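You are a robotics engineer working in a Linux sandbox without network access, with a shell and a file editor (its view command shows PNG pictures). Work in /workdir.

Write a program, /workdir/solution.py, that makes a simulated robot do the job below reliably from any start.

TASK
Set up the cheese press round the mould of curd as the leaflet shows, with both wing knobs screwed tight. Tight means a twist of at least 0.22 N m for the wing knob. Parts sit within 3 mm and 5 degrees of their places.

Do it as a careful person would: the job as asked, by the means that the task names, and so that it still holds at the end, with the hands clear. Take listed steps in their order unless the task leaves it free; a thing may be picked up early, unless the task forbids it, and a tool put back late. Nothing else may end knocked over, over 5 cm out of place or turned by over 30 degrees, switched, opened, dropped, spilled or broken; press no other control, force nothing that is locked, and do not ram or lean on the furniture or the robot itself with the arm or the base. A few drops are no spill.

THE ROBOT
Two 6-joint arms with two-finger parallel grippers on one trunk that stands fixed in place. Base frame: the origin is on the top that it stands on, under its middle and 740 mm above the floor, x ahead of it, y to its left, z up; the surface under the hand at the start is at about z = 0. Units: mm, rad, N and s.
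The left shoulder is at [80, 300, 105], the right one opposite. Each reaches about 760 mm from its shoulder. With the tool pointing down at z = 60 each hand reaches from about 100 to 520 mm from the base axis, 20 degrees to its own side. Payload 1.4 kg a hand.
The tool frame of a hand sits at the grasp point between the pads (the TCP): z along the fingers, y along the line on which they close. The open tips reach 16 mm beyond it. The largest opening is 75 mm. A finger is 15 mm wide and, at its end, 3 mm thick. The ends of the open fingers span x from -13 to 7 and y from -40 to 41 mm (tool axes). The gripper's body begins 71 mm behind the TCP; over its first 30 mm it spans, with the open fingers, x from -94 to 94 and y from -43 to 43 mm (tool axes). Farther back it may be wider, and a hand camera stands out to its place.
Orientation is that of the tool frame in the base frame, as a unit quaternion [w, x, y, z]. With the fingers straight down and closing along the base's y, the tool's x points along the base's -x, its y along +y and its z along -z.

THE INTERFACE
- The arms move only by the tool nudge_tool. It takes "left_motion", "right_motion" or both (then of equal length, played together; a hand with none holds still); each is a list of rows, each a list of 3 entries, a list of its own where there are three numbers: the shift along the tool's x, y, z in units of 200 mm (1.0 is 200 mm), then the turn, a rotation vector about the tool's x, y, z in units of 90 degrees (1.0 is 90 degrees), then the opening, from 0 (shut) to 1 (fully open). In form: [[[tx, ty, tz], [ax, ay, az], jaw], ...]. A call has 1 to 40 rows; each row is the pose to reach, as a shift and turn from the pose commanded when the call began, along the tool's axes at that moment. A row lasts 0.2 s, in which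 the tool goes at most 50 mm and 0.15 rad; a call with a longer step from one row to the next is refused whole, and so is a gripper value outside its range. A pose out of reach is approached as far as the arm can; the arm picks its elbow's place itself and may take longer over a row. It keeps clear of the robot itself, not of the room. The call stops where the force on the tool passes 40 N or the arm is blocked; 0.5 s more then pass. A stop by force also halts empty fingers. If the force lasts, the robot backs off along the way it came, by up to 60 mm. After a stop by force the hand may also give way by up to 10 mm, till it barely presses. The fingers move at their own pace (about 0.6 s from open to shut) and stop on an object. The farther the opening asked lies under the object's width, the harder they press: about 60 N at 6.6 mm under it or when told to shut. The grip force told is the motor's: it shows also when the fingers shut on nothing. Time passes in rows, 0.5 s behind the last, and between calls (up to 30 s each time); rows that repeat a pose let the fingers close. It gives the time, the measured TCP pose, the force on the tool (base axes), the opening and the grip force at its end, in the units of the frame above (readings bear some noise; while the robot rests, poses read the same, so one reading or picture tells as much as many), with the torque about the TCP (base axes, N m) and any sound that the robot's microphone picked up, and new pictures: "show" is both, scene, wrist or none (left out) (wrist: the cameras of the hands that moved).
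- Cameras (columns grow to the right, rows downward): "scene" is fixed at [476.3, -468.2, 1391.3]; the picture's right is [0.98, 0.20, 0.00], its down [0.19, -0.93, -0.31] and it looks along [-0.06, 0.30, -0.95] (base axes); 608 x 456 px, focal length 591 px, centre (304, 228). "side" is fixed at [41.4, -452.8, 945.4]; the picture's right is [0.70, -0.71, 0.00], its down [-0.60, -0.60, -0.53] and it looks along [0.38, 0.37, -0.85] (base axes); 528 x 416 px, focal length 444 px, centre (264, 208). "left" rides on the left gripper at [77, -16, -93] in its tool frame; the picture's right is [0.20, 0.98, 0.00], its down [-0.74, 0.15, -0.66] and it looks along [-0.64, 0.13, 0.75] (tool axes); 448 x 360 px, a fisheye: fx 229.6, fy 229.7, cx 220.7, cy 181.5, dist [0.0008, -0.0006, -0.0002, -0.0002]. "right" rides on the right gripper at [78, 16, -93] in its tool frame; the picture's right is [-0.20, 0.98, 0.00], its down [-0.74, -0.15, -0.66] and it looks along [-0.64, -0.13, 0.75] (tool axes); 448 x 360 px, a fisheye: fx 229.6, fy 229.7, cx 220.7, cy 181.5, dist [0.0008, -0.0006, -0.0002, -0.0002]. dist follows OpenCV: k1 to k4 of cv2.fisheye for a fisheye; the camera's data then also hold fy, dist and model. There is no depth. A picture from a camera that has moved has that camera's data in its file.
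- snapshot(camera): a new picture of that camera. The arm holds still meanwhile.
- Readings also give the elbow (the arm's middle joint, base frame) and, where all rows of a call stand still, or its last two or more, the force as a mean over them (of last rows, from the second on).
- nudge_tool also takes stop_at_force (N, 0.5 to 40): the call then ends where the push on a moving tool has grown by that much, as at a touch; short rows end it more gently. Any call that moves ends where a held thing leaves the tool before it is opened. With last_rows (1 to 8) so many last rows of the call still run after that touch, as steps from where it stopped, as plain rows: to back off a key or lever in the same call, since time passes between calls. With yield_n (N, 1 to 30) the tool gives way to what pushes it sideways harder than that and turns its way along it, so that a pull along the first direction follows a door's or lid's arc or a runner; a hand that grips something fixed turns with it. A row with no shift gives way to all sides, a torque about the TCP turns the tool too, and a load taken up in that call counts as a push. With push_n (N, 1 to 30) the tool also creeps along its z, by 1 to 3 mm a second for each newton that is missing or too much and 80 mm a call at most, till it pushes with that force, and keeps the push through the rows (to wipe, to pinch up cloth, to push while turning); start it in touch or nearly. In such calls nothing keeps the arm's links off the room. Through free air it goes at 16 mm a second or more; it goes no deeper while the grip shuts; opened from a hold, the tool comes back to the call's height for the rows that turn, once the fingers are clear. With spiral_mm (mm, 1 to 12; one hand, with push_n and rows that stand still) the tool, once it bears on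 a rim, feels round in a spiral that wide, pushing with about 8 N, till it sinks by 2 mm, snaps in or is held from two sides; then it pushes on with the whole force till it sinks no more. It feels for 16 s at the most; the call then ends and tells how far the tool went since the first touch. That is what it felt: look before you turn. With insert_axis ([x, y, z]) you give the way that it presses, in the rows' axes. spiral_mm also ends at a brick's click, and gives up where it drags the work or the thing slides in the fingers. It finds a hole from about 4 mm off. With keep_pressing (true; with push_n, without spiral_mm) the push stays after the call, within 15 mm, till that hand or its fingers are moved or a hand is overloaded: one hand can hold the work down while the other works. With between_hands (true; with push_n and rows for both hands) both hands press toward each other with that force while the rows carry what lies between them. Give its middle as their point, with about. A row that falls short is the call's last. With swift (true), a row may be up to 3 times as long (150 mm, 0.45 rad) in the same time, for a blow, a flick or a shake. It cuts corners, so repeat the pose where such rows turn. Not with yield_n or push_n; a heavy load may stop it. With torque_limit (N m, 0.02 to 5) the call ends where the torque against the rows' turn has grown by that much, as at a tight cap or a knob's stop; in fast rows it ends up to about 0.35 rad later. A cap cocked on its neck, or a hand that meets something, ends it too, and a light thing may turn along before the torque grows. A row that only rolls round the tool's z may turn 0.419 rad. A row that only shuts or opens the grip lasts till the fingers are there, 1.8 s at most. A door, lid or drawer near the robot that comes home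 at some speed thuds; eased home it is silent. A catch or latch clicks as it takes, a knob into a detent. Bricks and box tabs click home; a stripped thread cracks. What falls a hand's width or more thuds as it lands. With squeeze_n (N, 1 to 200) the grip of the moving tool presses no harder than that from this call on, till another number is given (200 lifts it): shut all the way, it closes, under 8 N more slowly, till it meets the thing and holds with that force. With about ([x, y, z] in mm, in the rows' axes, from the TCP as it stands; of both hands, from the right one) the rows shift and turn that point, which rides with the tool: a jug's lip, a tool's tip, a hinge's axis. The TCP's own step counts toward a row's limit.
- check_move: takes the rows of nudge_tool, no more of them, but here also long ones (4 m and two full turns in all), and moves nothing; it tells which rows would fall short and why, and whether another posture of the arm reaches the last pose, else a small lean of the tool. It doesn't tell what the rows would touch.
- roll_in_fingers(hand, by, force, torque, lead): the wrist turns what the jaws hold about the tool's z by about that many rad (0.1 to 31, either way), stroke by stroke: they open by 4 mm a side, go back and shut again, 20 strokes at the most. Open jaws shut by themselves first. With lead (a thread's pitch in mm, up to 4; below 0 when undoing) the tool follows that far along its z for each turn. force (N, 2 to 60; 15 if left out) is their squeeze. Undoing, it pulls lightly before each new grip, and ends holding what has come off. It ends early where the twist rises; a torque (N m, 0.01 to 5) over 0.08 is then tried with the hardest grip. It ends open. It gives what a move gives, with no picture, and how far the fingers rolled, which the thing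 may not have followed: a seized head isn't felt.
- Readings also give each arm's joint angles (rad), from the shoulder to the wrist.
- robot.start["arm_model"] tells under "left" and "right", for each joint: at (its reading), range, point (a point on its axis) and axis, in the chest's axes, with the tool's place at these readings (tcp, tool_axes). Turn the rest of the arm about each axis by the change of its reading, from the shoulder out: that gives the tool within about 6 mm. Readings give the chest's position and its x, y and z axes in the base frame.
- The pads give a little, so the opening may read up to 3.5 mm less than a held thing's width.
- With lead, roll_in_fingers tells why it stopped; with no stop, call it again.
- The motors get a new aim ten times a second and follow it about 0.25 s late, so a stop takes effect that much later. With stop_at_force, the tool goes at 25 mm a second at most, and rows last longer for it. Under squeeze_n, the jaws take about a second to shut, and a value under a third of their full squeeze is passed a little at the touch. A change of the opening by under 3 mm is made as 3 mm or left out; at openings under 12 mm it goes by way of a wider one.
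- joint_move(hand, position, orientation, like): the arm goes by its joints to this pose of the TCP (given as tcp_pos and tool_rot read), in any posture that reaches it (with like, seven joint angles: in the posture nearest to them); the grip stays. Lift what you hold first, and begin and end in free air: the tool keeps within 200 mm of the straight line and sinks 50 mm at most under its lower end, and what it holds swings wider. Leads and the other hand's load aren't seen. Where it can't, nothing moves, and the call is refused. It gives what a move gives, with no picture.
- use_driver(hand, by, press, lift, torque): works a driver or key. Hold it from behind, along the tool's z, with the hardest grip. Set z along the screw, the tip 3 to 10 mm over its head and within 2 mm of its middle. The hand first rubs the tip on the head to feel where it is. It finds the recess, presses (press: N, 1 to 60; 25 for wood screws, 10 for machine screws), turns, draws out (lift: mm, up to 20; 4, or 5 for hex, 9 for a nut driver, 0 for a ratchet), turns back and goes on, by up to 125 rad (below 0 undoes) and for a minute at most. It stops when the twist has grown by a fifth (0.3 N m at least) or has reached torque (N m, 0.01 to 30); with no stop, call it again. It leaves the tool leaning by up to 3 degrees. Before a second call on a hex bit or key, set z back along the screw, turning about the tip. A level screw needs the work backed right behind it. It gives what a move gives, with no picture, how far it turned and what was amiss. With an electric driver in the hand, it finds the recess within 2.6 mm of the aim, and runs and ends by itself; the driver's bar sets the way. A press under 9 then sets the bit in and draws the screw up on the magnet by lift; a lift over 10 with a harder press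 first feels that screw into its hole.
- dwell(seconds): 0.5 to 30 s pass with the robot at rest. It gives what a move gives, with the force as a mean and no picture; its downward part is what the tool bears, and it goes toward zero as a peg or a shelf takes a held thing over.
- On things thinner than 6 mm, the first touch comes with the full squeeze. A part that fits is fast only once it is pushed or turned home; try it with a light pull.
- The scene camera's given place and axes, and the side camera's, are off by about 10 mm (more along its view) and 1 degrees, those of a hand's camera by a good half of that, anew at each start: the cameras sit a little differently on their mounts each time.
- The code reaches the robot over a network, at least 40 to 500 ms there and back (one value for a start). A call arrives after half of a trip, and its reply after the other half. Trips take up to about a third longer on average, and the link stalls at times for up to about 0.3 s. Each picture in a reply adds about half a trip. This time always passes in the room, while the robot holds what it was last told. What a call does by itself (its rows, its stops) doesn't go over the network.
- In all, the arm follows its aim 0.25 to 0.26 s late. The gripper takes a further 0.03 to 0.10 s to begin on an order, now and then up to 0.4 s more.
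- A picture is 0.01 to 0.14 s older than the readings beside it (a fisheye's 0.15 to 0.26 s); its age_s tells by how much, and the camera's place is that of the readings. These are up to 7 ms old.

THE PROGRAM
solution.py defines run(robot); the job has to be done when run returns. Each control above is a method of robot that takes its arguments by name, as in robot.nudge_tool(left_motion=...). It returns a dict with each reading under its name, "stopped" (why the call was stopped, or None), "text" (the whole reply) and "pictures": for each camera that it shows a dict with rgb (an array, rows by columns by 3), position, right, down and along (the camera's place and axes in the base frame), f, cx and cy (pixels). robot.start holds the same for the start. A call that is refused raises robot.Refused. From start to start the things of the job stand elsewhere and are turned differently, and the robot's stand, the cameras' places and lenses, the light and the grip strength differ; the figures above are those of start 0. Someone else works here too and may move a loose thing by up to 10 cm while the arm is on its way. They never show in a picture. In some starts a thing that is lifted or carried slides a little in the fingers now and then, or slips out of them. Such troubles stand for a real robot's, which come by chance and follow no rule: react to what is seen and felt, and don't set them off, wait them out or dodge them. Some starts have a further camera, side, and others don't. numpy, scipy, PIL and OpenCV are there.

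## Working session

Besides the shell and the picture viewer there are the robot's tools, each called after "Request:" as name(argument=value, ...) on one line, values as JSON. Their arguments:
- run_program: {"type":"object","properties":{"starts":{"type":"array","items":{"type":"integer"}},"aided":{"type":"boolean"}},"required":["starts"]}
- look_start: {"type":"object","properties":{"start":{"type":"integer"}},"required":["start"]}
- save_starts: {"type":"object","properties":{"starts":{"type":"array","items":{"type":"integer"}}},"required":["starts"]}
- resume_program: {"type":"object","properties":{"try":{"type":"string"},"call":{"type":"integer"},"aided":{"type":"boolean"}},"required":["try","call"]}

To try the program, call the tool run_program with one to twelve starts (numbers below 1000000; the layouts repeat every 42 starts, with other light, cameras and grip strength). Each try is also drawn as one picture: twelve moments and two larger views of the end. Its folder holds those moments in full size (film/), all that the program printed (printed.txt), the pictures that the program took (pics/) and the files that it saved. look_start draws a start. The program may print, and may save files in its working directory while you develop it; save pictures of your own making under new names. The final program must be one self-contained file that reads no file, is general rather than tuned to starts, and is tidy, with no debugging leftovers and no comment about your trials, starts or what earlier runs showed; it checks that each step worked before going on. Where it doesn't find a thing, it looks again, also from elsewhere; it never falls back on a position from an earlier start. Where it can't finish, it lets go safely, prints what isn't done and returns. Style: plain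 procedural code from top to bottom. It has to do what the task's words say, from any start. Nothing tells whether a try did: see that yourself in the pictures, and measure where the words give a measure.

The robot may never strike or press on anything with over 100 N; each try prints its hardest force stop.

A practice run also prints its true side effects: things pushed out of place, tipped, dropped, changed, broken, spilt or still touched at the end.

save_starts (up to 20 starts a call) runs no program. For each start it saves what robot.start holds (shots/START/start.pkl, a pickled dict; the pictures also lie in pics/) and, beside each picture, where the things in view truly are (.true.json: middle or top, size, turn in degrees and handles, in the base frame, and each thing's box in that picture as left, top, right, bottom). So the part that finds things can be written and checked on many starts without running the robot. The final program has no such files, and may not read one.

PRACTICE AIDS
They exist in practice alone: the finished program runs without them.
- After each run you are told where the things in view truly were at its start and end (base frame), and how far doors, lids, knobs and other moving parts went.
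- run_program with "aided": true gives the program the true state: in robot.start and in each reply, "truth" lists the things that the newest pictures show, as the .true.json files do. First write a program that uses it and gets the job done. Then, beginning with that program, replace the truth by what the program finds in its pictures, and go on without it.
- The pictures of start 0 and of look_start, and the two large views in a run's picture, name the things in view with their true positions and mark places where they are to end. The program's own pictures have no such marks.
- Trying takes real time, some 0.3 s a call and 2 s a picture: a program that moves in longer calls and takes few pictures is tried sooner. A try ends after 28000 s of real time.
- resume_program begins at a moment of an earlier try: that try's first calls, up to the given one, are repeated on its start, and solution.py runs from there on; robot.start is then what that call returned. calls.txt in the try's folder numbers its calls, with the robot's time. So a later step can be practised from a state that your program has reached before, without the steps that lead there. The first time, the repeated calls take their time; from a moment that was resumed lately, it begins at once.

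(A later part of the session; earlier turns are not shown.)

```bash
cd /workdir; cat src/d_vision.py
```

```text
# ---------------------------------------------------------------- what is where: frames and their uncertainty

frames = {}
belief = Record(cov=np.zeros((0, 0)))


def new_block(sigmas):
    """Makes room in the filter for further unknowns and returns their indices."""
    n, k = len(belief.cov), len(sigmas)
    cov = np.zeros((n + k, n + k))
    cov[:n, :n], cov[n:, n:] = belief.cov, np.diag(np.square(sigmas))
    belief.cov = cov
    return np.arange(n, n + k)


def reset_block(block, cov):
    belief.cov[block, :], belief.cov[:, block] = 0, 0
    belief.cov[np.ix_(block, block)] = cov


def spread(T, sideways, height, lean, yaw):
    """Covariance, in the axes of the pose T, of errors along and about the room's axes."""
    R = np.kron(np.eye(2), T[:3, :3])
    return R.T @ np.diag(np.square([sideways, sideways, height, lean, lean, yaw]) + 1e-12) @ R


def world(name):
    return np.eye(4) if name is None else world(frames[name].parent) @ frames[name].T


def put(name, T, sigmas, parent=None, kind=None):
    """Declares a frame to be at the pose T in the room, fixed to a parent, with these errors (see spread)."""
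    if name not in frames:
        frames[name] = Record(kind=kind, block=new_block(np.zeros(6)), arm=None, seen=0.0)
    frame = frames[name]
    frame.parent, frame.T = parent, inv(world(parent)) @ T
    reset_block(frame.block, spread(T, *sigmas))


def loosen(name, *sigmas):
    block = frames[name].block
    belief.cov[np.ix_(block, block)] += spread(world(name), *sigmas)


def chain(name):
    return [] if name is None else [name] + chain(frames[name].parent)


def nudge_frames(step):
    for name, frame in frames.items():
        if frame.arm is not None:
            frame.arm.errors = frame.arm.errors + step[frame.block]
            locate_hand(name)
        elif len(frame.block) and step[frame.block].any():
            frame.T = frame.T @ pose(rot(step[frame.block[3:]]), step[frame.block[:3]])


def remember():
    return belief.cov.copy(), {name: (f.T, f.arm and f.arm.errors) for name, f in frames.items()}


def restore(memory):
    belief.cov = memory[0].copy()
    for name, (T, errors) in memory[1].items():
        frames[name].T = T
        if errors is not None:
            frames[name].arm.errors = errors


# ---------------------------------------------------------------- pictures and model edges

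def make_view(camera, picture):
    """A picture with its colour gradients: one channel of brightness, two of hue."""
    rgb = cv2.GaussianBlur(picture["rgb"].astype(np.float32), (0, 0), 0.7)
    level = rgb.mean(2, keepdims=True) + 20
    grey = cv2.GaussianBlur(level, (0, 0), 4.0)[..., None]
    hue = cv2.GaussianBlur((rgb + 20) / level, (0, 0), 2.0)
    gradients = []
    for dx, dy in ((1, 0), (0, 1)):
        g = cv2.Scharr(rgb, cv2.CV_32F, dx, dy, scale=1 / 32) / grey
        light = g.mean(2, keepdims=True)
        tint = g - light * hue
        gradients.append(np.dstack([light, 1.3 * (tint[..., 0] - tint[..., 2]), 2.0 * tint[..., 1]]))
    gx, gy = gradients
    tensor = np.dstack([(gx * gx).sum(2), (gx * gy).sum(2), (gy * gy).sum(2)])
    return Record(camera=camera, rgb=rgb, tensor=tensor, maps=None, fisheye=picture.get("model") == "fisheye",
                  f=picture["f"], centre=np.array([picture["cx"], picture["cy"]]) - 0.5, size=np.array(rgb.shape[1::-1]))


def project(view, points):
    """Pixels of points given in the camera's axes."""
    if view.fisheye:
        off = np.maximum(np.hypot(points[..., 0], points[..., 1]), 1e-9)
        return view.centre + points[..., :2] * (view.f * np.arctan2(off, points[..., 2]) / off)[..., None]
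    return view.centre + points[..., :2] * (view.f / np.maximum(points[..., 2], 1e-3))[..., None]


def in_picture(view, pixels, border=3):
    inside = ((pixels > border) & (pixels < view.size - 1 - border)).all(-1)
    return inside & (norm(pixels - view.centre) < 236 - border) if view.fisheye else inside


def hidden(eye, points, skip=(), hands=SIDE):
    """Which points of the room are hidden from the eye by the things and the arms."""
    covered = np.zeros(len(points), bool)
    ray, length = unit(points - eye), norm(points - eye)
    for name, frame in frames.items():
        if frame.kind is None or name in skip:
            continue
        shape, back = MODELS[frame.kind], inv(world(name))
        centre = apply(inv(back), shape.middle) - eye
        near = np.flatnonzero(~covered & (norm(centre - ray * np.clip(ray @ centre, 0, length)[:, None]) < shape.radius))
        for solid in shape.solids if len(near) else ():
            covered[near] |= length_inside(solid, apply(back, eye), apply(back, points[near])) > 0.6
    return covered | hidden_by_links(eye, ray, length, hands)


def model_edges(kind, eye, focal, spacing):
    """Edge points, directions and weights of a model seen from an eye in its own axes, about `spacing` pixels apart."""
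    shape = MODELS[kind]
    per_sample = EDGE_STEP * focal / max(norm(shape.middle - eye) - 0.4 * shape.radius, 40)
    edges = shape.edges[::max(1, int(round(spacing / per_sample)))]
    centre, direction, radius = edges[:, :3], edges[:, 3:6], edges[:, 6:7]
    to_eye = eye - centre
    to_eye -= direction * (to_eye * direction).sum(1, keepdims=True)
    sine = np.minimum(np.abs(radius) / np.maximum(norm(to_eye), 1e-6)[:, None], 1)
    points = centre + radius * np.sqrt(1 - sine ** 2) * np.cross(direction, unit(to_eye)) + np.abs(radius) * sine * unit(to_eye)
    return points, direction, edges[:, 7]


def outline(view, name, spacing=2.5):
    """The edge points of a thing that the view should show."""
    T, camera = world(name), world(view.camera)
    points, directions, weights = model_edges(frames[name].kind, apply(inv(T), camera[:3, 3]), view.f, spacing)
    local = apply(inv(camera) @ T, points)
    keep = in_picture(view, project(view, local))
    keep[keep] = ~hidden(camera[:3, 3], apply(T, points[keep]))
    return Record(view=view, name=name, points=points[keep], directions=directions[keep], weights=weights[keep])


def linearise(edges):
    """Pixels and normals of an outline, and how its pixels move with each unknown of the filter."""
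    view, T = edges.view, world(edges.name)
    back = inv(world(view.camera))
    points = apply(T, edges.points)
    local = apply(back, points)
    pixels = project(view, local)
    slope = np.stack([(project(view, local + 0.01 * axis) - pixels) / 0.01 for axis in back[:3, :3].T], -1)
    tangent = np.einsum("nij,nj->ni", slope, edges.directions @ T[:3, :3].T)
    normals = unit(tangent)[:, ::-1] * [1, -1]
    jacobian = np.zeros((len(points), 2, len(belief.cov)))
    carriers, viewers = chain(edges.name), chain(view.camera)
    for name in set(carriers) ^ set(viewers):
        frame, F = frames[name], world(name)
        if len(frame.block):
            along = slope @ F[:3, :3]
            twist = np.concatenate([along, np.cross(apply(inv(F), points)[:, None], along)], -1)
            jacobian[:, :, frame.block] = (1 if name in carriers else -1) * (twist if frame.arm is None else twist @ frame.arm.gain)
    facing = np.minimum(1, 1.5 * norm(tangent) / norm(slope.reshape(-1, 6)) * np.sqrt(2))
    return pixels, normals, jacobian, edges.weights * facing


def edge_strength(tensor, nx, ny):
    """Contrast across the normal (nx, ny), lessened where the picture's edge runs another way."""
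    across = np.maximum(tensor[..., 0] * nx * nx + 2 * tensor[..., 1] * nx * ny + tensor[..., 2] * ny * ny, 0)
    return np.sqrt(across) * (across / (tensor[..., 0] + tensor[..., 2] + 1e-5)) ** 2


def trust(strength):
    return strength ** 2 / (strength ** 2 + 0.06 ** 2)


def nearest_edges(view, pixels, normals, reach):
    """For each pixel the offset along its normal to the likeliest edge of the picture, and the trust in that edge."""
    offsets = np.arange(-np.ceil(2.5 * reach) - 1, np.ceil(2.5 * reach) + 1.1, 0.5)
    at = (pixels[:, None] + offsets[:, None] * normals[:, None]).astype(np.float32)
    s = edge_strength(cv2.remap(view.tensor, at[..., 0], at[..., 1], cv2.INTER_CUBIC), normals[:, :1], normals[:, 1:])
    before, mid, after = s[:, :-4], s[:, 2:-2], s[:, 4:]
    peak = (mid >= s[:, 1:-3]) & (mid > s[:, 3:-1])
    where = offsets[2:-2] + np.clip(0.5 * (before - after) / np.minimum(before - 2 * mid + after, -1e-9), -0.5, 0.5)
    best = (peak * trust(mid) * mid ** 0.5 * np.exp(-0.5 * (where / reach) ** 2)).argmax(1)
    rows = np.arange(len(pixels))
    return where[rows, best], (peak * trust(mid))[rows, best]


def agreement(edges):
    """The share of an outline that lies on edges of the picture."""
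    if len(edges.points) < 6:
        return 0.0
    pixels, normals, _, weights = linearise(edges)
    offset, found = nearest_edges(edges.view, pixels, normals, 1.0)
    return float(weights @ (found * np.exp(-0.5 * (offset / 0.9) ** 2)) / weights.sum())


def refine(outlines, start=None, reaches=(2.5, 2.0, 1.5, 1.0, 0.8, 0.8)):
    """One iterated Kalman update, which pulls the outlines onto the edges of their pictures."""
    outlines = [edges for edges in outlines if len(edges.points) >= 6]
    if not outlines:
        return
    n = len(belief.cov)
    total = np.zeros(n) if start is None else start.copy()
    nudge_frames(total)
    for reach in reaches:
        information, pull = np.zeros((n, n)), np.zeros(n)
        for edges in outlines:
            pixels, normals, jacobian, weights = linearise(edges)
            offset, found = nearest_edges(edges.view, pixels, normals, reach)
            used = np.flatnonzero(jacobian.any((0, 1)))
            rows = np.einsum("ni,nij->nj", normals, jacobian[:, :, used])
            weights = weights * found / (1 + (offset / reach) ** 2) ** 2
            weights *= 1 / (0.6 ** 2 * (1 + weights.sum() / 60))
            information[np.ix_(used, used)] += (rows.T * weights) @ rows
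            pull[used] += (rows.T * weights) @ (offset + rows @ total[used])
        cov = np.linalg.solve(np.eye(n) + belief.cov @ information, belief.cov)
        step = cov @ pull - total
        nudge_frames(step)
        total += step
    belief.cov = (cov + cov.T) / 2


def edge_maps(view):
    """Trust in an edge near each pixel, for eight directions, less what any place thereabouts would score."""
    if view.maps is None:
        maps = []
        for a in np.arange(8) * np.pi / 8:
            m = cv2.GaussianBlur(cv2.dilate(trust(edge_strength(view.tensor, np.cos(a), np.sin(a))).astype(np.float32), np.ones((2, 2))), (0, 0), 1.0)
            maps.append(m - 0.7 * cv2.blur(m, (25, 25)))
        view.maps = np.pad(np.array(maps), ((0, 0), (1, 1), (1, 1)))
    return view.maps


def map_scores(view, pixels, normals, weights):
    """Mean edge score of outlines given as pixels of shape (..., n, 2)."""
    maps = edge_maps(view)
    direction = np.round(np.arctan2(normals[..., 1], normals[..., 0]) * 8 / np.pi).astype(int) % 8
    x, y = (np.clip(pixels[..., k] + 2, 0, view.size[k] + 1).astype(int) for k in (0, 1))
    return maps[direction, y, x] @ weights / weights.sum()


def first_guesses(outlines, count=4):
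    """Steps of the filter that bring the outlines of one view near its edges, from a search along the main uncertainties."""
    view = outlines[0].view
    pixels, normals, jacobian, weights = (np.concatenate(part) for part in zip(*map(linearise, outlines)))
    used = np.flatnonzero(jacobian.any((0, 1)))
    if not len(used):
        return [None]
    pick = np.unique(np.linspace(0, len(pixels) - 1, 160).astype(int))
    pixels, normals, jacobian, weights = pixels[pick], normals[pick], jacobian[pick][:, :, used], weights[pick]
    values, vectors = np.linalg.eigh(belief.cov[np.ix_(used, used)])
    root = vectors * np.sqrt(np.maximum(values, 0))
    across = np.einsum("ni,nij->nj", normals, jacobian) @ root
    sizes, modes = np.linalg.svd(across / np.sqrt(len(pixels)), full_matrices=False)[1:]
    if sizes[0] < 0.8:
        return [None]
    sizes, modes = sizes[:6], modes[:6][sizes[:6] > 0.3]
    sizes = sizes[:len(modes)]
    motion = np.moveaxis(jacobian @ (root @ modes.T), -1, 0).reshape(len(modes), -1).astype(np.float32)

    def rate(z):
        moved = pixels.astype(np.float32) + (z.astype(np.float32) @ motion).reshape(len(z), -1, 2)
        return map_scores(view, moved, normals, weights) - 0.004 * (z ** 2).sum(1)

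    step = 1.3
    while np.prod(2 * np.floor(3 * sizes[:3] / step) + 1) > 30000:
        step *= 1.1
    axes = [np.arange(-int(3 * s / step), int(3 * s / step) + 1) * step / s if k < 3 else [0.0] for k, s in enumerate(sizes)]
    grid = np.stack(np.meshgrid(*axes, indexing="ij"), -1).reshape(-1, len(sizes))
    scores = np.concatenate([rate(part) for part in np.array_split(grid, len(grid) // 3000 + 1)])
    found, random = [], np.random.default_rng(0)
    for _ in range(3 * count):
        z = grid[scores.argmax()]
        scores[norm((grid - z) * sizes) < 2.2 * step] = -9
        for scale in (2.0, 1.5, 1.0, 0.7, 0.5):
            trials = z + np.vstack([0 * z, random.normal(size=(100, len(z))) * np.minimum(scale / sizes, 0.5 * scale)])
            rates = rate(trials)
            z = trials[rates.argmax()]
        found.append((rates.max(), z))
    found.sort(key=lambda item: -item[0])
    gain = belief.cov[:, used] @ (vectors / np.sqrt(np.maximum(values, 1e-14)) * (values > 1e-14)) @ modes.T
    kept = []
    for score, z in found:
        if score > 0.7 * found[0][0] - 0.02 and all(norm((z - other) * sizes) > 1.5 for other in kept):
            kept.append(z)
    return [gain @ z for z in kept[:count]]


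def match(view, names, least=0.0):
    """Fits these things to a view and returns how well they agree with it; a fit worse than `least` is undone."""
    before, best = remember(), (least, None)
    outlines = [edges for edges in (outline(view, name) for name in names) if len(edges.points) >= 6]
    if not outlines:
        return 0.0
    for guess in first_guesses(outlines):
        if guess is not None:
            nudge_frames(guess)
            outlines = [outline(view, edges.name) for edges in outlines]
            restore(before)
        refine(outlines, guess)
        score = np.average([agreement(edges) for edges in outlines], weights=[np.sqrt(len(e.points) + 1e-9) for e in outlines])
        if score > best[0]:
            best = score, remember()
        restore(before)
    if best[1] is None:
        return 0.0
    restore(best[1])
    return best[0]
```

```bash
cd /workdir; cat src/e_hand.py src/f_motion.py src/g_rest.py
```

```text
# ---------------------------------------------------------------- the hands in the filter
# An arm's errors are six joint offsets, a shift of its foot, and a small twist of the tool that changes with posture.

CAMERA_MOUNT = {"left": pose(rot([-0.5991, -0.4877, 1.304]), (77.5, -16.0, -93.5)),
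                "right": pose(rot([-0.5151, -0.6324, 1.6898]), (77.5, 16.0, -93.5))}
POSTURE_SIGMAS = np.r_[[2.0] * 3, [0.4 * DEG] * 3]
ARM_SIGMAS = np.r_[[1.6 * DEG] * 6, 6, 6, 5, POSTURE_SIGMAS]
arms = {}


def add_hand(hand, q, gap):
    arms[hand] = Record(q=q, command=q, errors=np.zeros(15), gain=None, bias=np.zeros(6), jaw=1.0, held=None, weight=0.0)
    frames[hand] = Record(kind="palm", parent=None, T=None, block=new_block(ARM_SIGMAS), arm=arms[hand])
    locate_hand(hand)
    put(hand + " camera", world(hand) @ CAMERA_MOUNT[hand], (5, 5, 0.5 * DEG, 0.5 * DEG), hand)
    for name in fingers(hand):
        frames[name] = Record(kind="finger_" + name[-1], parent=hand, T=None, block=np.zeros(0, int), arm=None)
    set_gap(hand, gap)


def fingers(hand):
    return [hand + " finger a", hand + " finger b"]


def set_gap(hand, gap):
    arms[hand].gap = gap
    for name, side in zip(fingers(hand), (1, -1)):
        frames[name].T = shift(0, side * (gap / 2 if gap > 0.4 else -1.15), 0)


def posture_twist(hand):
    return pose(rot(arms[hand].errors[12:]), arms[hand].errors[9:12])


def true_pose(hand, q):
    """Where the tool really is at these joint readings."""
    errors = arms[hand].errors
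    return shift(*errors[6:9]) @ fk(hand, q + errors[:6]) @ posture_twist(hand)


def joints_for(hand, T):
    """The joint readings at which the tool really is at T."""
    errors = arms[hand].errors
    return ik(hand, shift(*-errors[6:9]) @ T @ inv(posture_twist(hand))) - errors[:6]


def locate_hand(hand):
    arm = arms[hand]
    frames[hand].T = true_pose(hand, arm.q)
    arm.gain = np.hstack([arm_jacobian(hand, arm.q + arm.errors[:6]), np.eye(6)[:, :3] @ frames[hand].T[:3, :3].T, np.eye(6)])


def hand_moved(hand, q):
    """Takes a new joint reading; what was known of the posture's twist fades with the way gone."""
    arm, block = arms[hand], frames[hand].block[9:]
    way = norm(q - arm.q)
    keep = np.exp(-way / 1.2 - 0.02 * min(way / (2 * DEG), 1))
    belief.cov[block, :] *= keep
    belief.cov[:, block] *= keep
    belief.cov[block, block] += (1 - keep ** 2) * POSTURE_SIGMAS ** 2
    arm.q, arm.errors = q, arm.errors * np.r_[np.ones(9), np.full(6, keep)]
    locate_hand(hand)


# ---------------------------------------------------------------- the arms as balls, and how far they are from things

def finger_balls():
    balls = []
    for z in (14.6, 11, 7, 2, -4, -11, -19, -28, -38, -50):
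        front, back, inner, outer = (np.interp(-z, -FINGER[:, 0], FINGER[:, k]) for k in range(1, 5))
        r = (outer - inner) / 2
        balls += [(x, inner + r, z, r) for x in np.linspace(front - r, back + r, int((front - back - 2 * r) / max(3.5, 1.2 * r)) + 2)]
    return np.array(balls)


FINGER_BALLS = finger_balls()
BODY_BALLS = np.array([(x, y, -73, 15) for x in np.linspace(-85, -7, 6) for y in np.linspace(-34, 34, 5)]
                      + [(-44, 0, z, 34) for z in (-108, -135)] + [(-78, y, -95, 22) for y in (-10, 10)])
CAMERA_BALLS = np.array([(84, -18, -104, 22)] + [(-10 + 80 * t, -16 * t, -120 + 12 * t, 10) for t in np.linspace(0, 1, 8)])
LINK_BALLS = np.array([  # the link, the share of the way along it, the offset to its outer side, the radius
    (0, 0.1, 0, 45), (0, 0.4, 0, 42), (0, 0.7, 0, 42), (1, 0, 0, 50), (1, 0.08, 48, 46), (1, 0.26, 43, 43), (1, 0.43, 33, 42), (1, 0.6, 23, 42),
    (1, 0.78, 13, 44), (2, 0, 0, 48), (2, 0.4, 40, 42), (2, 1, 64, 40), (2, 0.5, 0, 44), (2, 1, 0, 42)])
FIXTURES = model(tube(52, 0, 80), tube(40, 80, 220, x=-25), box((770, 1200), (-2000, 2000), (0, 2000)),
                 *[box((22, 98), (y - 102, y + 102), (0, 14)) for y in (-300, 300)]).solids


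def hand_balls(hand, gap):
    """Rows of centre and radius in the tool frame."""
    opened = FINGER_BALLS + [0, gap / 2, 0, 0]
    return np.vstack([opened, opened * [1, -1, 1, 1], BODY_BALLS, CAMERA_BALLS * [1, SIDE[hand], 1, 1]])


def wary_balls(hand, gap):
    """The hand's balls, swollen the more the farther they are from the fingertips."""
    balls = hand_balls(hand, gap)
    balls[:, 3] += np.clip(-0.05 * balls[:, 2], 0, 4)
    return balls


def link_balls(hand, q):
    """Centres and radii of the balls that cover an arm's links."""
    errors, k = arms[hand].errors, LINK_BALLS[:, 0].astype(int)
    joints = np.stack(arm_points(hand, q + errors[:6])[:4], -2)
    along = np.diff(joints, axis=-2)
    outer = unit(np.cross(along, np.cross(along[..., :1, :], along[..., 1:2, :])))
    return (joints[..., k, :] + LINK_BALLS[:, 1:2] * along[..., k, :] + LINK_BALLS[:, 2:3] * outer[..., k, :] + errors[6:9]), LINK_BALLS[:, 3]


def thing_balls(kind, T):
    edges = MODELS[kind].edges
    edges = edges[::max(3, len(edges) // 120)]
    return np.column_stack([apply(T, edges[:, :3]), np.abs(edges[:, 6]) * (np.abs(edges[:, 6]) < 5)])


def carried_balls(hand, gap=None):
    held = arms[hand].held
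    balls = hand_balls(hand, arms[hand].gap if gap is None else gap)
    return balls if held is None else np.vstack([balls, thing_balls(frames[held].kind, frames[held].T)])


def hidden_by_links(eye, ray, length, hands):
    covered = np.zeros(len(ray), bool)
    for hand in set(hands) & set(arms):
        centres, radii = link_balls(hand, arms[hand].q)
        centres, radii = np.vstack([centres, apply(world(hand), CAMERA_BALLS[:, :3] * [1, SIDE[hand], 1])]) - eye, np.r_[radii, CAMERA_BALLS[:, 3] - 2]
        if norm(centres[len(LINK_BALLS)]) < 40:
            centres, radii = centres[:-14], radii[:-14]
        along = np.clip(ray @ centres.T, 0, length[:, None])
        covered |= (norm(centres - ray[:, None] * along[..., None]) < radii).any(1)
    return covered


def things():
    """The names of the things that are known and are not in a hand."""
    return [name for name, frame in frames.items() if frame.kind and not set(chain(name)) & set(SIDE)]


def clearance(hand, qs, balls, ignore=(), extra=(), other_arm=True, limit=40.0):
    """For rows of joint readings: the least distance of the arm, and of these balls in its tool frame, from everything."""
    T = true_pose(hand, qs)
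    links, link_radii = link_balls(hand, qs)
    points = np.concatenate([balls[:, :3] @ np.swapaxes(T[:, :3, :3], 1, 2) + T[:, None, :3, 3], links[:, 3:]], 1).astype(np.float32)
    radii = np.r_[balls[:, 3], link_radii[3:]]
    least = np.minimum((points[..., 2] - radii).min(1), limit)
    rows, points, radii = np.repeat(np.arange(len(qs)), len(radii)), points.reshape(-1, 3), np.tile(radii, len(qs))
    obstacles = [([solid], solid.corners, np.eye(4)) for solid in FIXTURES]
    for kind, where in [(frames[name].kind, world(name)) for name in things() if name not in ignore] + list(extra):
        obstacles.append((MODELS[kind].solids, MODELS[kind].corners, where))
    x, y, z = points.T.copy()
    z -= radii
    for solids, corners, where in obstacles:
        low, high = apply(where, corners).min(0) - limit, apply(where, corners).max(0) + limit
        near = np.flatnonzero(z < high[2])
        near = near[(x[near] + radii[near] > low[0]) & (x[near] - radii[near] < high[0])]
        near = near[(y[near] + radii[near] > low[1]) & (y[near] - radii[near] < high[1])]
        if len(near):
            local = apply(inv(where), points[near])
            np.minimum.at(least, rows[near], np.min([solid_distance(solid, local) for solid in solids], 0) - radii[near])
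    mine, my_radii = coarse_balls(hand, T, links, link_radii)
    least = np.minimum(least, (norm(mine[:, len(link_radii) - 1:, None] - links[:, None, :3]) - my_radii[len(link_radii) - 1:, None] - 45).min((1, 2)) + 15)
    if other_arm:
        other = OTHER[hand]
        theirs, their_radii = coarse_balls(other, world(other), *link_balls(other, arms[other].q))
        least = np.minimum(least, (norm(mine[:, :, None] - theirs) - my_radii[:, None] - their_radii).min((1, 2)) - 10)
    return least


def coarse_balls(hand, T, links, link_radii):
    balls = np.array([(-44, 0, -120, 45), (-44, 0, -65, 78), (-8, 0, -12, 48), (84, -18 * SIDE[hand], -104, 25), (35, -8 * SIDE[hand], -112, 25)], float)
    if arms[hand].held:
        shape, where = MODELS[frames[arms[hand].held].kind], frames[arms[hand].held].T
        balls = np.vstack([balls, [(*apply(where, shape.middle + [x, 0, 0]), min(shape.radius, 60)) for x in np.array([-0.7, 0, 0.7]) * shape.radius * (shape.radius > 100)]])
    centres = balls[:, :3] @ np.swapaxes(T[..., :3, :3], -1, -2) + T[..., None, :3, 3]
    return np.concatenate([links, centres], -2), np.r_[link_radii, balls[:, 3]]


# ---------------------------------------------------------------- moving the arms
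# The joints are soft and have friction, so each command leads its aim by the friction in the way that the joint is to
# go, by the give under the load and the wanted push, and by a learnt remainder.

STIFFNESS = np.array([80.0, 80, 80, 10, 10, 10]) * 1000
FRICTION = np.array([0.42, 0.9, 0.9, 0.9, 0.75, 0.9]) * DEG
link = Record(robot=None, reply=None)


class Setback(Exception):
    """A step did not work and may be tried again."""


def read_joints(reply, hand):
    w, x, y, z = reply[hand + "_tool_rot"]
    return ik(hand, pose(Rotation.from_quat([x, y, z, w]).as_matrix(), reply[hand + "_tcp_pos"]))


def take_readings(reply):
    link.reply = reply
    for hand in SIDE:
        hand_moved(hand, read_joints(reply, hand))
        set_gap(hand, reply[hand + "_finger_gap"])


def give(hand, q, force, point, torque=(0, 0, 0)):
    """How far the joints' commands must lead for this force and torque (room's axes, N and N mm) at a point of the tool."""
    R = true_pose(hand, q)[:3, :3]
    force = R.T @ force
    return arm_jacobian(hand, q + arms[hand].errors[:6]).T @ np.r_[force, np.cross(point, force) + R.T @ torque] / STIFFNESS


def load_give(hand, q):
    arm = arms[hand]
    if arm.held is None:
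        return 0.0
    return give(hand, q, arm.weight * UP, apply(frames[arm.held].T, MODELS[frames[arm.held].kind].middle))


def send(hand, commands, jaws, **options):
    """Plays joint commands as rows; ends with a setback if the robot stops them."""
    arm, rows, last = arms[hand], [], arms[hand].command
    for command, jaw in zip(commands, np.broadcast_to(jaws, len(commands))):
        command = np.clip(command, JOINT_LOW + [0, 0, FOREARM_BEND + 0.1, 0, 0, 0] + 0.01, JOINT_HIGH - 0.01)
        step = inv(fk(hand, last)) @ fk(hand, command)
        n = int(max(norm(step[:3, 3]) / 45, norm(rotvec(step[:3, :3])) / 0.135)) + 1
        rows += [(last + (command - last) * (k + 1) / n, float(jaw)) for k in range(n)]
        last = command
    for first in range(0, len(rows), 40):
        part, back = rows[first:first + 40], inv(fk(hand, arm.command))
        steps = [back @ fk(hand, command) for command, _ in part]
        motion = [[(step[:3, 3] / 200).tolist(), (rotvec(step[:3, :3]) / (np.pi / 2)).tolist(), jaw] for step, (_, jaw) in zip(steps, part)]
        take_readings(link.robot.nudge_tool(**{hand + "_motion": motion}, **options))
        arm.command, arm.jaw = part[-1]
        if link.reply["stopped"]:
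            arm.command = arm.q
            raise Setback(link.reply["stopped"])


def drive(hand, qs, leads=0.0, jaws=None, learn=True, **options):
    """Takes the joints through these readings, one a row; `leads` are further leads of the commands, for a push."""
    arm, commands, lean = arms[hand], [], np.zeros(6)
    for before, q in zip([arm.q, *qs], qs):
        lean = np.clip(lean + (q - before) / (0.2 * DEG), -1, 1)
        commands.append(q + arm.bias + FRICTION * lean + load_give(hand, q))
    send(hand, np.array(commands) + leads, arm.jaw if jaws is None else jaws, **options)
    if learn and np.abs(qs[-1] - arm.q).max() < 3 * DEG:
        arm.bias = np.clip(arm.bias + 0.45 * (qs[-1] - arm.q) * (np.abs(lean) > 0.9), -1.5 * DEG, 1.5 * DEG)


def eased(length, step):
    """Fractions of a way, one a row, that start and end gently."""
    places, at = [], 0.0
    while at < length - 0.05 * step or not places:
        at += min(step, 0.45 * step + 0.8 * at, 0.2 * step + 0.45 * (length - at))
        places.append(min(at / max(length, 1e-6), 1))
    return np.array(places[:-1] + [1.0])


def way_length(A, B):
    return max(norm(A[:3, 3] - B[:3, 3]), 280 * norm(rotvec(A[:3, :3].T @ B[:3, :3])))


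def straight(hand, A, B, step):
    qs = joints_for(hand, np.array([blend(A, B, t) for t in eased(way_length(A, B), step)]))
    if joint_room(qs).min() < -0.02:
        raise Setback(f"the {hand} arm can't reach that far")
    return qs


def glide(hand, T, step=12.0, **options):
    """Moves the tool in a straight line, `step` mm a row."""
    drive(hand, straight(hand, world(hand), T, step), **options)


def settle(hand, T, within, points=np.zeros((1, 3)), tries=3):
    """Corrects the tool till these points of it are as near to their places as asked, and returns how near they are."""
    for attempt in range(tries + 1):
        off = norm((apply(world(hand), points) - apply(T, points)) * [1, 1, 0.4]).max()
        if off < within or attempt == tries:
            return off
        q = straight(hand, T, T, 1)[-1]
        drive(hand, [(arms[hand].q + q) / 2, q])


def set_jaws(hand, opening, **options):
    send(hand, [arms[hand].command] * 2, opening / 75, **options)


# ---------------------------------------------------------------- paths through free air
# Paths run in stances: the tool's bearing, distance and height from the arm's foot, and its swing, lean and tilt.

STANCE_SCALE = np.array([400, 1, 1, 170, 200, 200])


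def stance_of(hand, T):
    p, y = T[:3, 3] - arm_foot(hand), T[:3, 1]
    swing, lean = np.arctan2(-y[0], y[1]), np.arcsin(y[2])
    z = (rz(swing) @ rx(lean)).T @ T[:3, 2]
    return np.array([heading(p), np.hypot(p[0], p[1]), p[2], wrap(swing - heading(p)), lean, np.arctan2(z[0], -z[2])])


def stance_poses(hand, stances):
    bearing, distance, height, swing, lean, tilt = np.asarray(stances, float).T
    T = np.tile(np.eye(4), (len(bearing), 1, 1))
    T[:, :3, :3] = Rotation.from_euler("ZXY", np.column_stack([bearing + swing, lean, -tilt])).as_matrix() @ DOWN
    T[:, :3, 3] = arm_foot(hand) + np.column_stack([distance * np.cos(bearing), distance * np.sin(bearing), height])
    return T


def plan_path(hand, goal, balls, margin):
    """Grows two trees of stances, from here and from the goal, till they meet. Returns a path that keeps a margin from
    everything, as rows of stance and clearance, or None."""
    ends = np.array([stance_of(hand, world(hand)), stance_of(hand, goal)]) * STANCE_SCALE
    end_room = clearance(hand, joints_for(hand, stance_poses(hand, ends / STANCE_SCALE)), balls)
    floor = min(ends[:, 2].min() - 5, 130)
    sway = np.array([120, 110, 130, 110, 30, 90]) * ([1, 1, 1, 1, 0.3, 0.3] if arms[hand].held in ("mould", "dish") else np.ones(6))
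    random = np.random.default_rng(1)

    def free(points):
        qs = joints_for(hand, stance_poses(hand, points / STANCE_SCALE))
        away = norm(points[:, None] - ends)
        good = (joint_room(qs) > np.minimum(0.05, 0.001 * away.min(1) - 0.03)) & (points[:, 2] > floor)
        if good.any():
            good[good] = clearance(hand, qs[good], balls, limit=margin + 1) > np.minimum(margin, (end_room - 2 + 0.12 * away[good]).min(1))
        return good

    def between(a, b):
        return a + (b - a) * np.linspace(0, 1, int(norm(b - a) / 12) + 2)[:, None]

    def shortened(path):
        for _ in range(40):
            i, j = np.sort(random.choice(len(path), 2, replace=False))
            leg = between(path[i], path[j])
            if norm(path[j] - path[i]) < 0.97 * norm(np.diff(path[i:j + 1], axis=0)).sum() and free(leg).all():
                path = np.vstack([path[:i], leg, path[j + 1:]])
        qs = joints_for(hand, stance_poses(hand, path / STANCE_SCALE))
        return np.column_stack([path / STANCE_SCALE, clearance(hand, qs, balls)])

    trees, tried = [[ends[:1]], [ends[1:]]], set()
    for _ in range(40):
        tips = [np.array([branch[-1] for branch in tree]) for tree in trees]
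        gaps = norm(tips[0][:, None] - tips[1])
        pairs = [divmod(k, len(tips[1])) for k in np.argsort(gaps.ravel())[:len(tried) + 4].tolist()]
        for i, j in [pair for pair in pairs if pair not in tried][:4]:
            tried.add((i, j))
            bridge = between(tips[0][i], tips[1][j])
            if free(bridge).all():
                return shortened(np.vstack([trees[0][i][:-1], bridge, trees[1][j][-2::-1]]))
        for tree, nodes, others in zip(trees, tips, tips[::-1]):
            aims = np.vstack([nodes[random.integers(len(nodes), size=16)], others[random.integers(len(others), size=8)]])
            aims += random.normal(size=aims.shape) * sway + [0, 0, 40, 0, 0, 0]
            aims[:, 4:] = np.clip(aims[:, 4:], ends[:, 4:].min(0) - 2 * sway[4:], ends[:, 4:].max(0) + 2 * sway[4:])
            roots = norm(aims[:, None] - nodes).argmin(1)
            shoots = nodes[roots, None] + unit(aims - nodes[roots])[:, None] * (12 * np.arange(1, 9)[:, None])
            lengths = free(shoots.reshape(-1, 6)).reshape(len(aims), -1).cumprod(1).sum(1)
            tree += [np.vstack([tree[root], shoot[:n]]) for root, shoot, n in zip(roots, shoots, lengths) if n]
    return None


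def travel(hand, goal, opening=None):
    """Takes the tool to a pose round whatever is in the way, the slower the nearer it passes."""
    arm = arms[hand]
    balls = carried_balls(hand) if opening is None else np.vstack([carried_balls(hand), hand_balls(hand, opening)[:2 * len(FINGER_BALLS)]])
    path = plan_path(hand, goal, balls, 24)
    if path is None:
        path = plan_path(hand, goal, balls, 12)
    if path is None:
        raise Setback(f"the {hand} arm finds no free way")
    poses = stance_poses(hand, path[:, :6])
    qs = joints_for(hand, poses)
    steps = np.maximum([way_length(A, B) for A, B in zip(poses, poses[1:])], 260 * np.abs(np.diff(qs, axis=0)).max(1))
    speed = np.clip(1.1 * minimum_filter1d(path[1:, 6], 5), 12, 28 if arm.held else 38)
    rows = np.r_[0, np.cumsum(steps / speed + 1e-6)]
    at = eased(rows[-1], 1.0) * rows[-1]
    qs = np.column_stack([np.interp(np.r_[at, at[-1]], rows, q) for q in qs.T])
    arm.bias = arm.bias * np.exp(-norm(qs[-1] - arm.q))
    drive(hand, qs, jaws=None if opening is None else opening / 75, learn=False)


# ---------------------------------------------------------------- how the parts may lie

def resting(kind, R):
    """The pose of a part that lies on the top turned so, with its middle over the origin."""
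    shape = MODELS[kind]
    return pose(R, (*-(R @ shape.middle)[:2] * (abs(R[2, 2]) < 0.9), -(shape.corners @ R[2]).min()))


RESTING = {kind: [resting(kind, np.eye(3))] for kind in MODELS}
for lying in ("spring", "pin", "knob"):
    RESTING[lying].append(resting(lying, rx(np.pi / 2)))
```

```bash
cd /workdir; cat src/h_look.py src/i_grasp.py
```

```text
# ---------------------------------------------------------------- looking

SEEN = 0.3
ROUND = ("mould", "follower", "block", "spring", "washer", "pin")


def take_view(camera):
    picture = link.robot.snapshot(camera=camera)["pictures"][camera]
    if camera + " camera" not in frames:
        left, _, right = np.linalg.svd(np.array([picture["right"], picture["down"], picture["along"]]).T)
        put(camera + " camera", pose(left @ right, picture["position"]), (12, 20, 1.2 * DEG, 1.2 * DEG))
    view = make_view(camera + " camera", picture)
    view.picture = picture  #D
    return view


def doubt(name):
    """The standard error of a thing's own place."""
    block = frames[name].block
    return np.sqrt(belief.cov[block[:3], block[:3]].max())


def shaken(name, mm):
    """Allows for a thing having shifted by about that much on what it stands on."""
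    shape = MODELS[frames[name].kind]
    upright = abs(world(name)[2, 2]) > 0.9
    loosen(name, mm, 0.1 * mm, 0.0, 0.0 if frames[name].kind in ROUND and upright else min(mm / shape.radius, 0.2))


def slid(name, mm):
    """Allows for a held thing having slid and swivelled between the pads."""
    frame = frames[name]
    swivel = min(mm * 1.2 * DEG, 8 * DEG)
    back = inv(frame.T)
    turn = np.vstack([np.cross(back[:3, 3], back[:3, :3].T).T, back[:3, :3]])
    ways = np.hstack([np.vstack([back[:3, :3], np.zeros((3, 3))]) * [mm, 0.2 * mm, mm], turn * [0.4 * swivel, swivel, 0.4 * swivel]])
    if frame.kind in ROUND:
        ways[5] = 0
    belief.cov[np.ix_(frame.block, frame.block)] += ways @ ways.T


def shown(view, name):
    """Whether enough of a thing is in the view to judge it."""
    shape = MODELS[frames[name].kind]
    size = shape.radius * view.f / norm(apply(world(name), shape.middle) - world(view.camera)[:3, 3])
    return size > 5 and len(outline(view, name).points) > max(12, 1.0 * min(size, 60))


def look(camera, *wanted):
    """Takes a picture and corrects the filter by it. Returns how well each thing that should show agrees with it."""
    view = take_view(camera)
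    eye = world(view.camera)[:3, 3]
    for name in things():
        shaken(name, 0.1)
    if camera in SIDE and arms[camera].gap > 30 and not arms[camera].held and doubt(view.camera) > 0.35:
        match(view, fingers(camera), SEEN)
    held = [arm.held for arm in arms.values() if arm.held]
    if camera in SIDE and arms[camera].held:
        match(view, [arms[camera].held], SEEN)
    around = sorted(things(), key=lambda name: norm(apply(world(name), MODELS[frames[name].kind].middle) - eye) - 2 * MODELS[frames[name].kind].radius)
    around = [name for name in around if name != "leaflet" and shown(view, name)]
    around = [name for k, name in enumerate(around) if k < 9 or name in wanted]
    known = [name for name in around if doubt(name) < 1.6] or around
    before = remember()
    match(view, known)
    if min([agreement(outline(view, name)) for name in known], default=1) < SEEN:
        known = [name for name in known if agreement(outline(view, name)) >= SEEN]
        restore(before)
        match(view, known)
    for name in around:
        if name not in known or doubt(name) > 1:
            match(view, [name], SEEN + 0.05)
    for hand in SIDE:
        if hand != camera and norm(world(hand)[:3, 3] - eye) < 420:
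            match(view, fingers(hand) + [name for name in held if name == arms[hand].held], SEEN)
    found = {name: agreement(outline(view, name)) for name in around + [name for name in held if shown(view, name)]}
    trace_view(view, found, wanted)  #D
    return found


PARKED = {hand: stance_poses(hand, [(65 * DEG * side, 230, 240, 0, 0, 20 * DEG)])[0] for hand, side in SIDE.items()}


def park(hand):
    if way_length(world(hand), PARKED[hand]) > 40:
        travel(hand, PARKED[hand])


def room_beside(hand, qs, other_poses):
    """The clearance of these joint readings, with the other tool where it is and at each of the given poses."""
    other, balls = arms[OTHER[hand]], carried_balls(hand, 75)
    room, now = clearance(hand, qs, balls, limit=60), other.q
    for T in other_poses:
        other.q = joints_for(OTHER[hand], T)
        locate_hand(OTHER[hand])
        room = np.minimum(room, clearance(hand, qs, balls[:1], things(), limit=60))
    other.q = now
    locate_hand(OTHER[hand])
    return room


def viewpoints(hand, points, distance, steepness, across=None, other_poses=()):
    """Tool poses from which the hand's camera sees the points, the best first: near to the given distance and
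    steepness, and if possible square to the direction `across`."""
    random, n, target = np.random.default_rng(2), 4000, np.mean(points, 0)
    bearing = heading(target - arm_foot(hand)) + random.uniform(-1.7, 1.7, n)
    steep, far = np.clip(steepness + random.normal(size=n) * 0.3, 0.1, 1.5), distance * np.exp(random.uniform(-0.1, 0.8, n))
    ray = np.column_stack([np.cos(bearing) * np.cos(steep), np.sin(bearing) * np.cos(steep), -np.sin(steep)])
    angles = np.column_stack([bearing + np.pi / 2, np.pi / 2 + steep, random.normal(size=n) * 0.6, -random.uniform(15, 27, n) * DEG])
    R = Rotation.from_euler("ZXZ", angles[:, :3]).as_matrix() @ Rotation.from_euler("x", angles[:, 3:]).as_matrix()
    T = np.tile(np.eye(4), (n, 1, 1))
    T[:, :3, :3], T[:, :3, 3] = R, target - ray * far[:, None]
    T = T @ inv(frames[hand + " camera"].T)
    qs = joints_for(hand, T)
    cost = 2 * np.log(far / distance) + (steep - steepness) ** 2 + 0.15 * angles[:, 2] ** 2
    if across is not None:
        cost += 2.5 * (np.cos(bearing - heading(across))) ** 2
    best = [k for k in np.argsort(cost) if joint_room(qs[k]) > 0.12 and T[k, 2, 3] > 70 and abs(T[k, 2, 1]) < 0.85][:150]
    best = [k for k, room in zip(best, room_beside(hand, qs[best], other_poses) if best else []) if room > 32][:40]
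    own = [hand] + fingers(hand)
    for k in best:
        cost[k] += 4 * hidden(target - ray[k] * far[k], np.array(points), own, [OTHER[hand]]).mean()
    return [T[k] for k in sorted(best, key=lambda k: cost[k])]


def go_and_see(hand, points, distance, steepness, across=None, other_poses=()):
    """Takes the hand to where its camera sees the points; tells whether there is such a place."""
    for T in viewpoints(hand, points, distance, steepness, across, other_poses)[:3]:
        try:
            travel(hand, T, 75)
            return True
        except Setback:
            continue
    return False


# ---------------------------------------------------------------- grasps

WEIGHT = dict(dish=1.0, mould=3.0, follower=0.8, block=0.4, wooden_bar=0.9, metal_bar=1.6, spring=0.2, washer=0.0, knob=0.15, pin=0.1)
LIFT = dict(pin=40.0)
SPREAD = 18.0


def grasp(point, depth, tilt, width, turn=0, roll=0, cost=0.0):
    """The tool's pose on a part, with angles in degrees: the pads' middle line meets the point `depth` from the tips."""
    R = rz(turn * DEG) @ rx(roll * DEG) @ ry(-tilt * DEG) @ DOWN
    return Record(T=pose(R, np.array(point, float) - R @ [-0.42 * depth, 0, 16 - 0.9 * depth]), width=width,
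                  cost=cost + 0.3 * (abs(tilt * DEG) - 0.3) ** 2)


def turns(count):
    return np.array([pose(rz(2 * np.pi * k / count)) for k in range(count)])


def bar_grasps(width, height, reach):
    """Grasps of a bar by its edges, deep or shallow, and by its faces."""
    places, tilts = range(-60, 61, 12), [*range(-30, 30, 15), *range(28, 80, 6)]
    return ([grasp((x, 0, z), depth, t, width, cost=(x / reach) ** 2 + extra) for x in places for t in tilts
             for z, depth, extra in ((max(height - 5.5, 5), 7.5, 0), (height - 2.5, 6, 1))]
            + [grasp((x, side * (width / 2 - 9), height / 2), 10, t, height, 0, -90 * side, (x / 90) ** 2)
               for x in places for t in range(-30, 46, 15) for side in (1, -1)])


STEEP, SLANTED = (-15, 0, 10, 20, 28, 35, 42, 48), (0, 10, 20, 28, 35, 42, 46, 50, 54, 60, 66, 72, 80, 90, 105, 120)
GRASPS = dict(
    dish=[grasp(rz(a * DEG) @ (3 * np.tan((t - 20) * DEG), side * 58, 15.5), 5, t, 3, a) for t in STEEP for side in (1, -1)
          for a in range(0, 360, 15) if abs(wrap(a - 90 * (1 + side), 360)) > 40],
    mould=[grasp((8 * np.tan((t - 20) * DEG), side * 43, 63), 8, t, 4.5) for t in STEEP for side in (1, -1)],
    follower=[grasp((0, 0, z), 8, t, 42.5, cost=0.05 * (z - 28)) for t in STEEP + (54,) for z in (28, 32)],
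    block=[grasp((0, 0, 16), 8, t, 56) for t in STEEP + (54,)],
    wooden_bar=bar_grasps(2 * D["wy"], D["wh"], 45),
    metal_bar=bar_grasps(2 * D["my"], D["mz"], 35),
    spring=[grasp((0, 0, 25), depth, t, 21, cost=0.06 * (9 - depth)) for t in SLANTED for depth in (9, 5)],
    washer=[grasp((0, 0, 2.3), 5, t, 26.5) for t in SLANTED[:12]],
    knob=[grasp((0, 0, 17), depth, t, 48, 90, cost=0.08 * (8 - depth)) for t in SLANTED + (-75, -90, -105, -120) for depth in (8, 4.5)],
    pin=[grasp((0, 0, 76), 7, t, 17) for t in SLANTED],
)
SYMMETRY = dict(dish=turns(1), mould=turns(24), follower=turns(24), block=turns(24), wooden_bar=turns(2), metal_bar=turns(2),
                spring=np.concatenate([turns(24), shift(0, 0, D["sh"]) @ pose(rx(np.pi)) @ turns(24)]), washer=turns(24),
                knob=turns(2), pin=turns(24))


def opening_for(width):
    return min(width + (SPREAD if width > 4 else 14), 75)


def strain(hand, tools, widths, spread, ignore=(), extra=(), bold=False):
    """A cost for each series of tool poses (shape n, k, 4, 4) by how near it comes to things and to the joints' ends."""
    qs = joints_for(hand, tools)
    room = joint_room(qs).min(1)
    within = (room > (0.0 if bold else 0.05)) & (tools[:, 0, 2, 3] > 5)
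    tight = 0.1 / np.maximum(room, 0.03)
    cost = np.where(within, tight + 0.5 * tight ** 3 + 0.12 * ((qs[:, 0, 4] - np.pi / 2) ** 2 + qs[:, 0, 5] ** 2), np.inf)
    for width in set(widths):
        good = np.flatnonzero(within & (widths == width))
        if len(good):
            balls = wary_balls(hand, opening_for(width) + spread)
            near = clearance(hand, qs[good].reshape(-1, 6), balls, ignore, extra, False, 12).reshape(len(good), -1).min(1)
            cost[good] += np.where(near > (-2 if bold else 1), 3 / np.maximum(near, 1) + 3 * np.maximum(1 - near, 0), np.inf)
    return cost


def pick_costs(hand, name, where):
    """For each grasp of a part that lies at `where`: the cost of taking it so, and the best of the part's symmetries."""
    kind = frames[name].kind
    grasps, symmetry = GRASPS[kind], SYMMETRY[kind]
    at = (where @ symmetry[None] @ np.array([g.T for g in grasps])[:, None]).reshape(-1, 4, 4)
    widths = np.repeat([g.width for g in grasps], len(symmetry))
    costs = 6 * at[:, 2, 1] ** 2 * (kind in ROUND)
    good = (costs < 1) & (at[:, 2, 2] < 0.2) & (joint_room(joints_for(hand, shift(0, 0, LIFT.get(kind, 30)) @ at)) > 0.04)
    tools = np.stack([at[good] @ shift(0, 0, -back) for back in (0, 22, 60)], 1)
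    costs[good] += strain(hand, tools, widths[good], 0, [name], [(kind, where)])
    costs = np.where(good, costs, np.inf).reshape(len(grasps), -1)
    return costs.min(1), costs.argmin(1)


def place_costs(hand, name, seat, held_at, widths, bold=False):
    """For each tool pose on the part: the cost of putting the part in its seat so, the best way round, and the drop."""
    parts = np.array([seat_pose(seat, way) for way in seat.ways])
    at, widths = (parts[None] @ held_at[:, None]).reshape(-1, 4, 4), np.repeat(widths, len(parts))
    rise = seat.entry() - seat.height()
    costs = strain(hand, np.stack([shift(0, 0, rise + up) @ at for up in (0, 20)], 1), widths, -10, [name], bold=bold)
    costs += np.tile(seat.way_costs, len(held_at))
    drops, lowest = np.zeros(len(at)), np.full(len(at), np.inf)
    for drop in seat.drops:
        todo = np.flatnonzero(np.isfinite(costs) & (lowest > 0.8 + 0.05 * drop))
        low = shift(0, 0, drop) @ at[todo]
        tools = np.stack([low, shift(0, 0, (rise - drop) / 2) @ low, low @ shift(0, 0, -20), low @ shift(0, 0, -45)], 1)
        cost = strain(hand, tools, widths[todo], -6, [name], bold=bold) + 0.05 * drop
        better = todo[cost < lowest[todo]]
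        lowest[better], drops[better] = cost[cost < lowest[todo]], drop
    costs, drops = (costs + lowest).reshape(len(held_at), -1) / 2, drops.reshape(len(held_at), -1)
    return costs.min(1), costs.argmin(1), drops[np.arange(len(held_at)), costs.argmin(1)]


def free_spots(name):
    """Places on the top, the handiest first, where a part could be set down clear of everything."""
    grid = np.array([(x, y, 5.0) for x in range(170, 480, 25) for y in range(-450, 451, 25)])
    room = np.min([solid_distance(solid, grid) for solid in FIXTURES], 0)
    for other in set(things()) - {name}:
        for solid in MODELS[frames[other].kind].solids:
            room = np.minimum(room, np.min([solid_distance(solid, apply(inv(world(other)), grid + UP * z)) for z in (0, 12)], 0))
    room -= MODELS[frames[name].kind].radius
    cost = np.where(room > 20, norm(grid[:, :2] - (250, 0)) / 300 - np.minimum(room, 90) / 60, np.inf)
    spots = []
    while np.isfinite(cost.min()) and len(spots) < 7:
        spots.append(grid[cost.argmin(), :2])
        cost[norm(grid[:, :2] - spots[-1]) < 90] = np.inf
    return spots


def stopovers(name):
    """Batches of poses in which a part may be set down to be taken anew: first high on the press, then on the top."""
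    kind = frames[name].kind
    support = dict(wooden_bar="block", spring="wooden_bar", metal_bar="wooden_bar").get(kind)
    if support:
        top = apply(world(support), MODELS[support].middle * [1, 1, 2])
        angles = [0] if kind == "spring" else np.array([25, 40, 55, 125, 140, 155]) * DEG
        yield [pose(rz(heading(world("base")[:3, 0]) + a), top) for a in angles]
    for spot in free_spots(name):
        yield [shift(*spot, 0) @ turn @ rest for rest in RESTING[kind] for turn in turns(1 if kind in ROUND and rest[2, 2] > 0.9 else 8)
               if kind != "pin" or rest[2, 2] < 0.9]


def plan_transfer(name, seat):
    """Chooses the hand and the grasp that take a part to its seat, or else to a spot from where other grasps will."""
    kind, hands = frames[name].kind, list(SIDE)
    grasps = GRASPS[kind]
    own, widths, tools = np.array([g.cost for g in grasps]), np.array([g.width for g in grasps]), np.array([g.T for g in grasps])
    seating = np.concatenate([place_costs(hand, name, seat, tools, widths)[0] + own for hand in hands])
    stops, costs, symmetries = [], [], []
    for count, batch in enumerate(itertools.chain([[world(name)]], stopovers(name))):
        for where in batch:
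            found = [pick_costs(hand, name, where) for hand in hands]
            stops.append(where)
            costs.append(np.concatenate([cost for cost, _ in found]))
            symmetries.append(np.concatenate([symmetry for _, symmetry in found]))
        table = np.array(costs)
        onward = np.tile(seating, (len(stops) + 1, 1))
        for _ in range(2):
            to_go = (table + onward.min(0)).min(1)
            onward[1:] = 0.5 * table + np.tile(own, 2) + 2 + to_go[:, None]
            onward[1] = np.inf
        stop, choice = divmod((table[0] + onward).argmin(), len(seating))
        cost = table[0, choice] + onward[stop, choice]
        if cost < 4.5 + 2 * min(count, 1) + 0.7 * count:
            break
    return Record(hand=hands[choice // len(grasps)], grasp=grasps[choice % len(grasps)], symmetry=SYMMETRY[kind][symmetries[0][choice]],
                  cost=cost, spot=stops[stop - 1] @ SYMMETRY[kind][symmetries[stop - 1][choice]] if stop else None)
```

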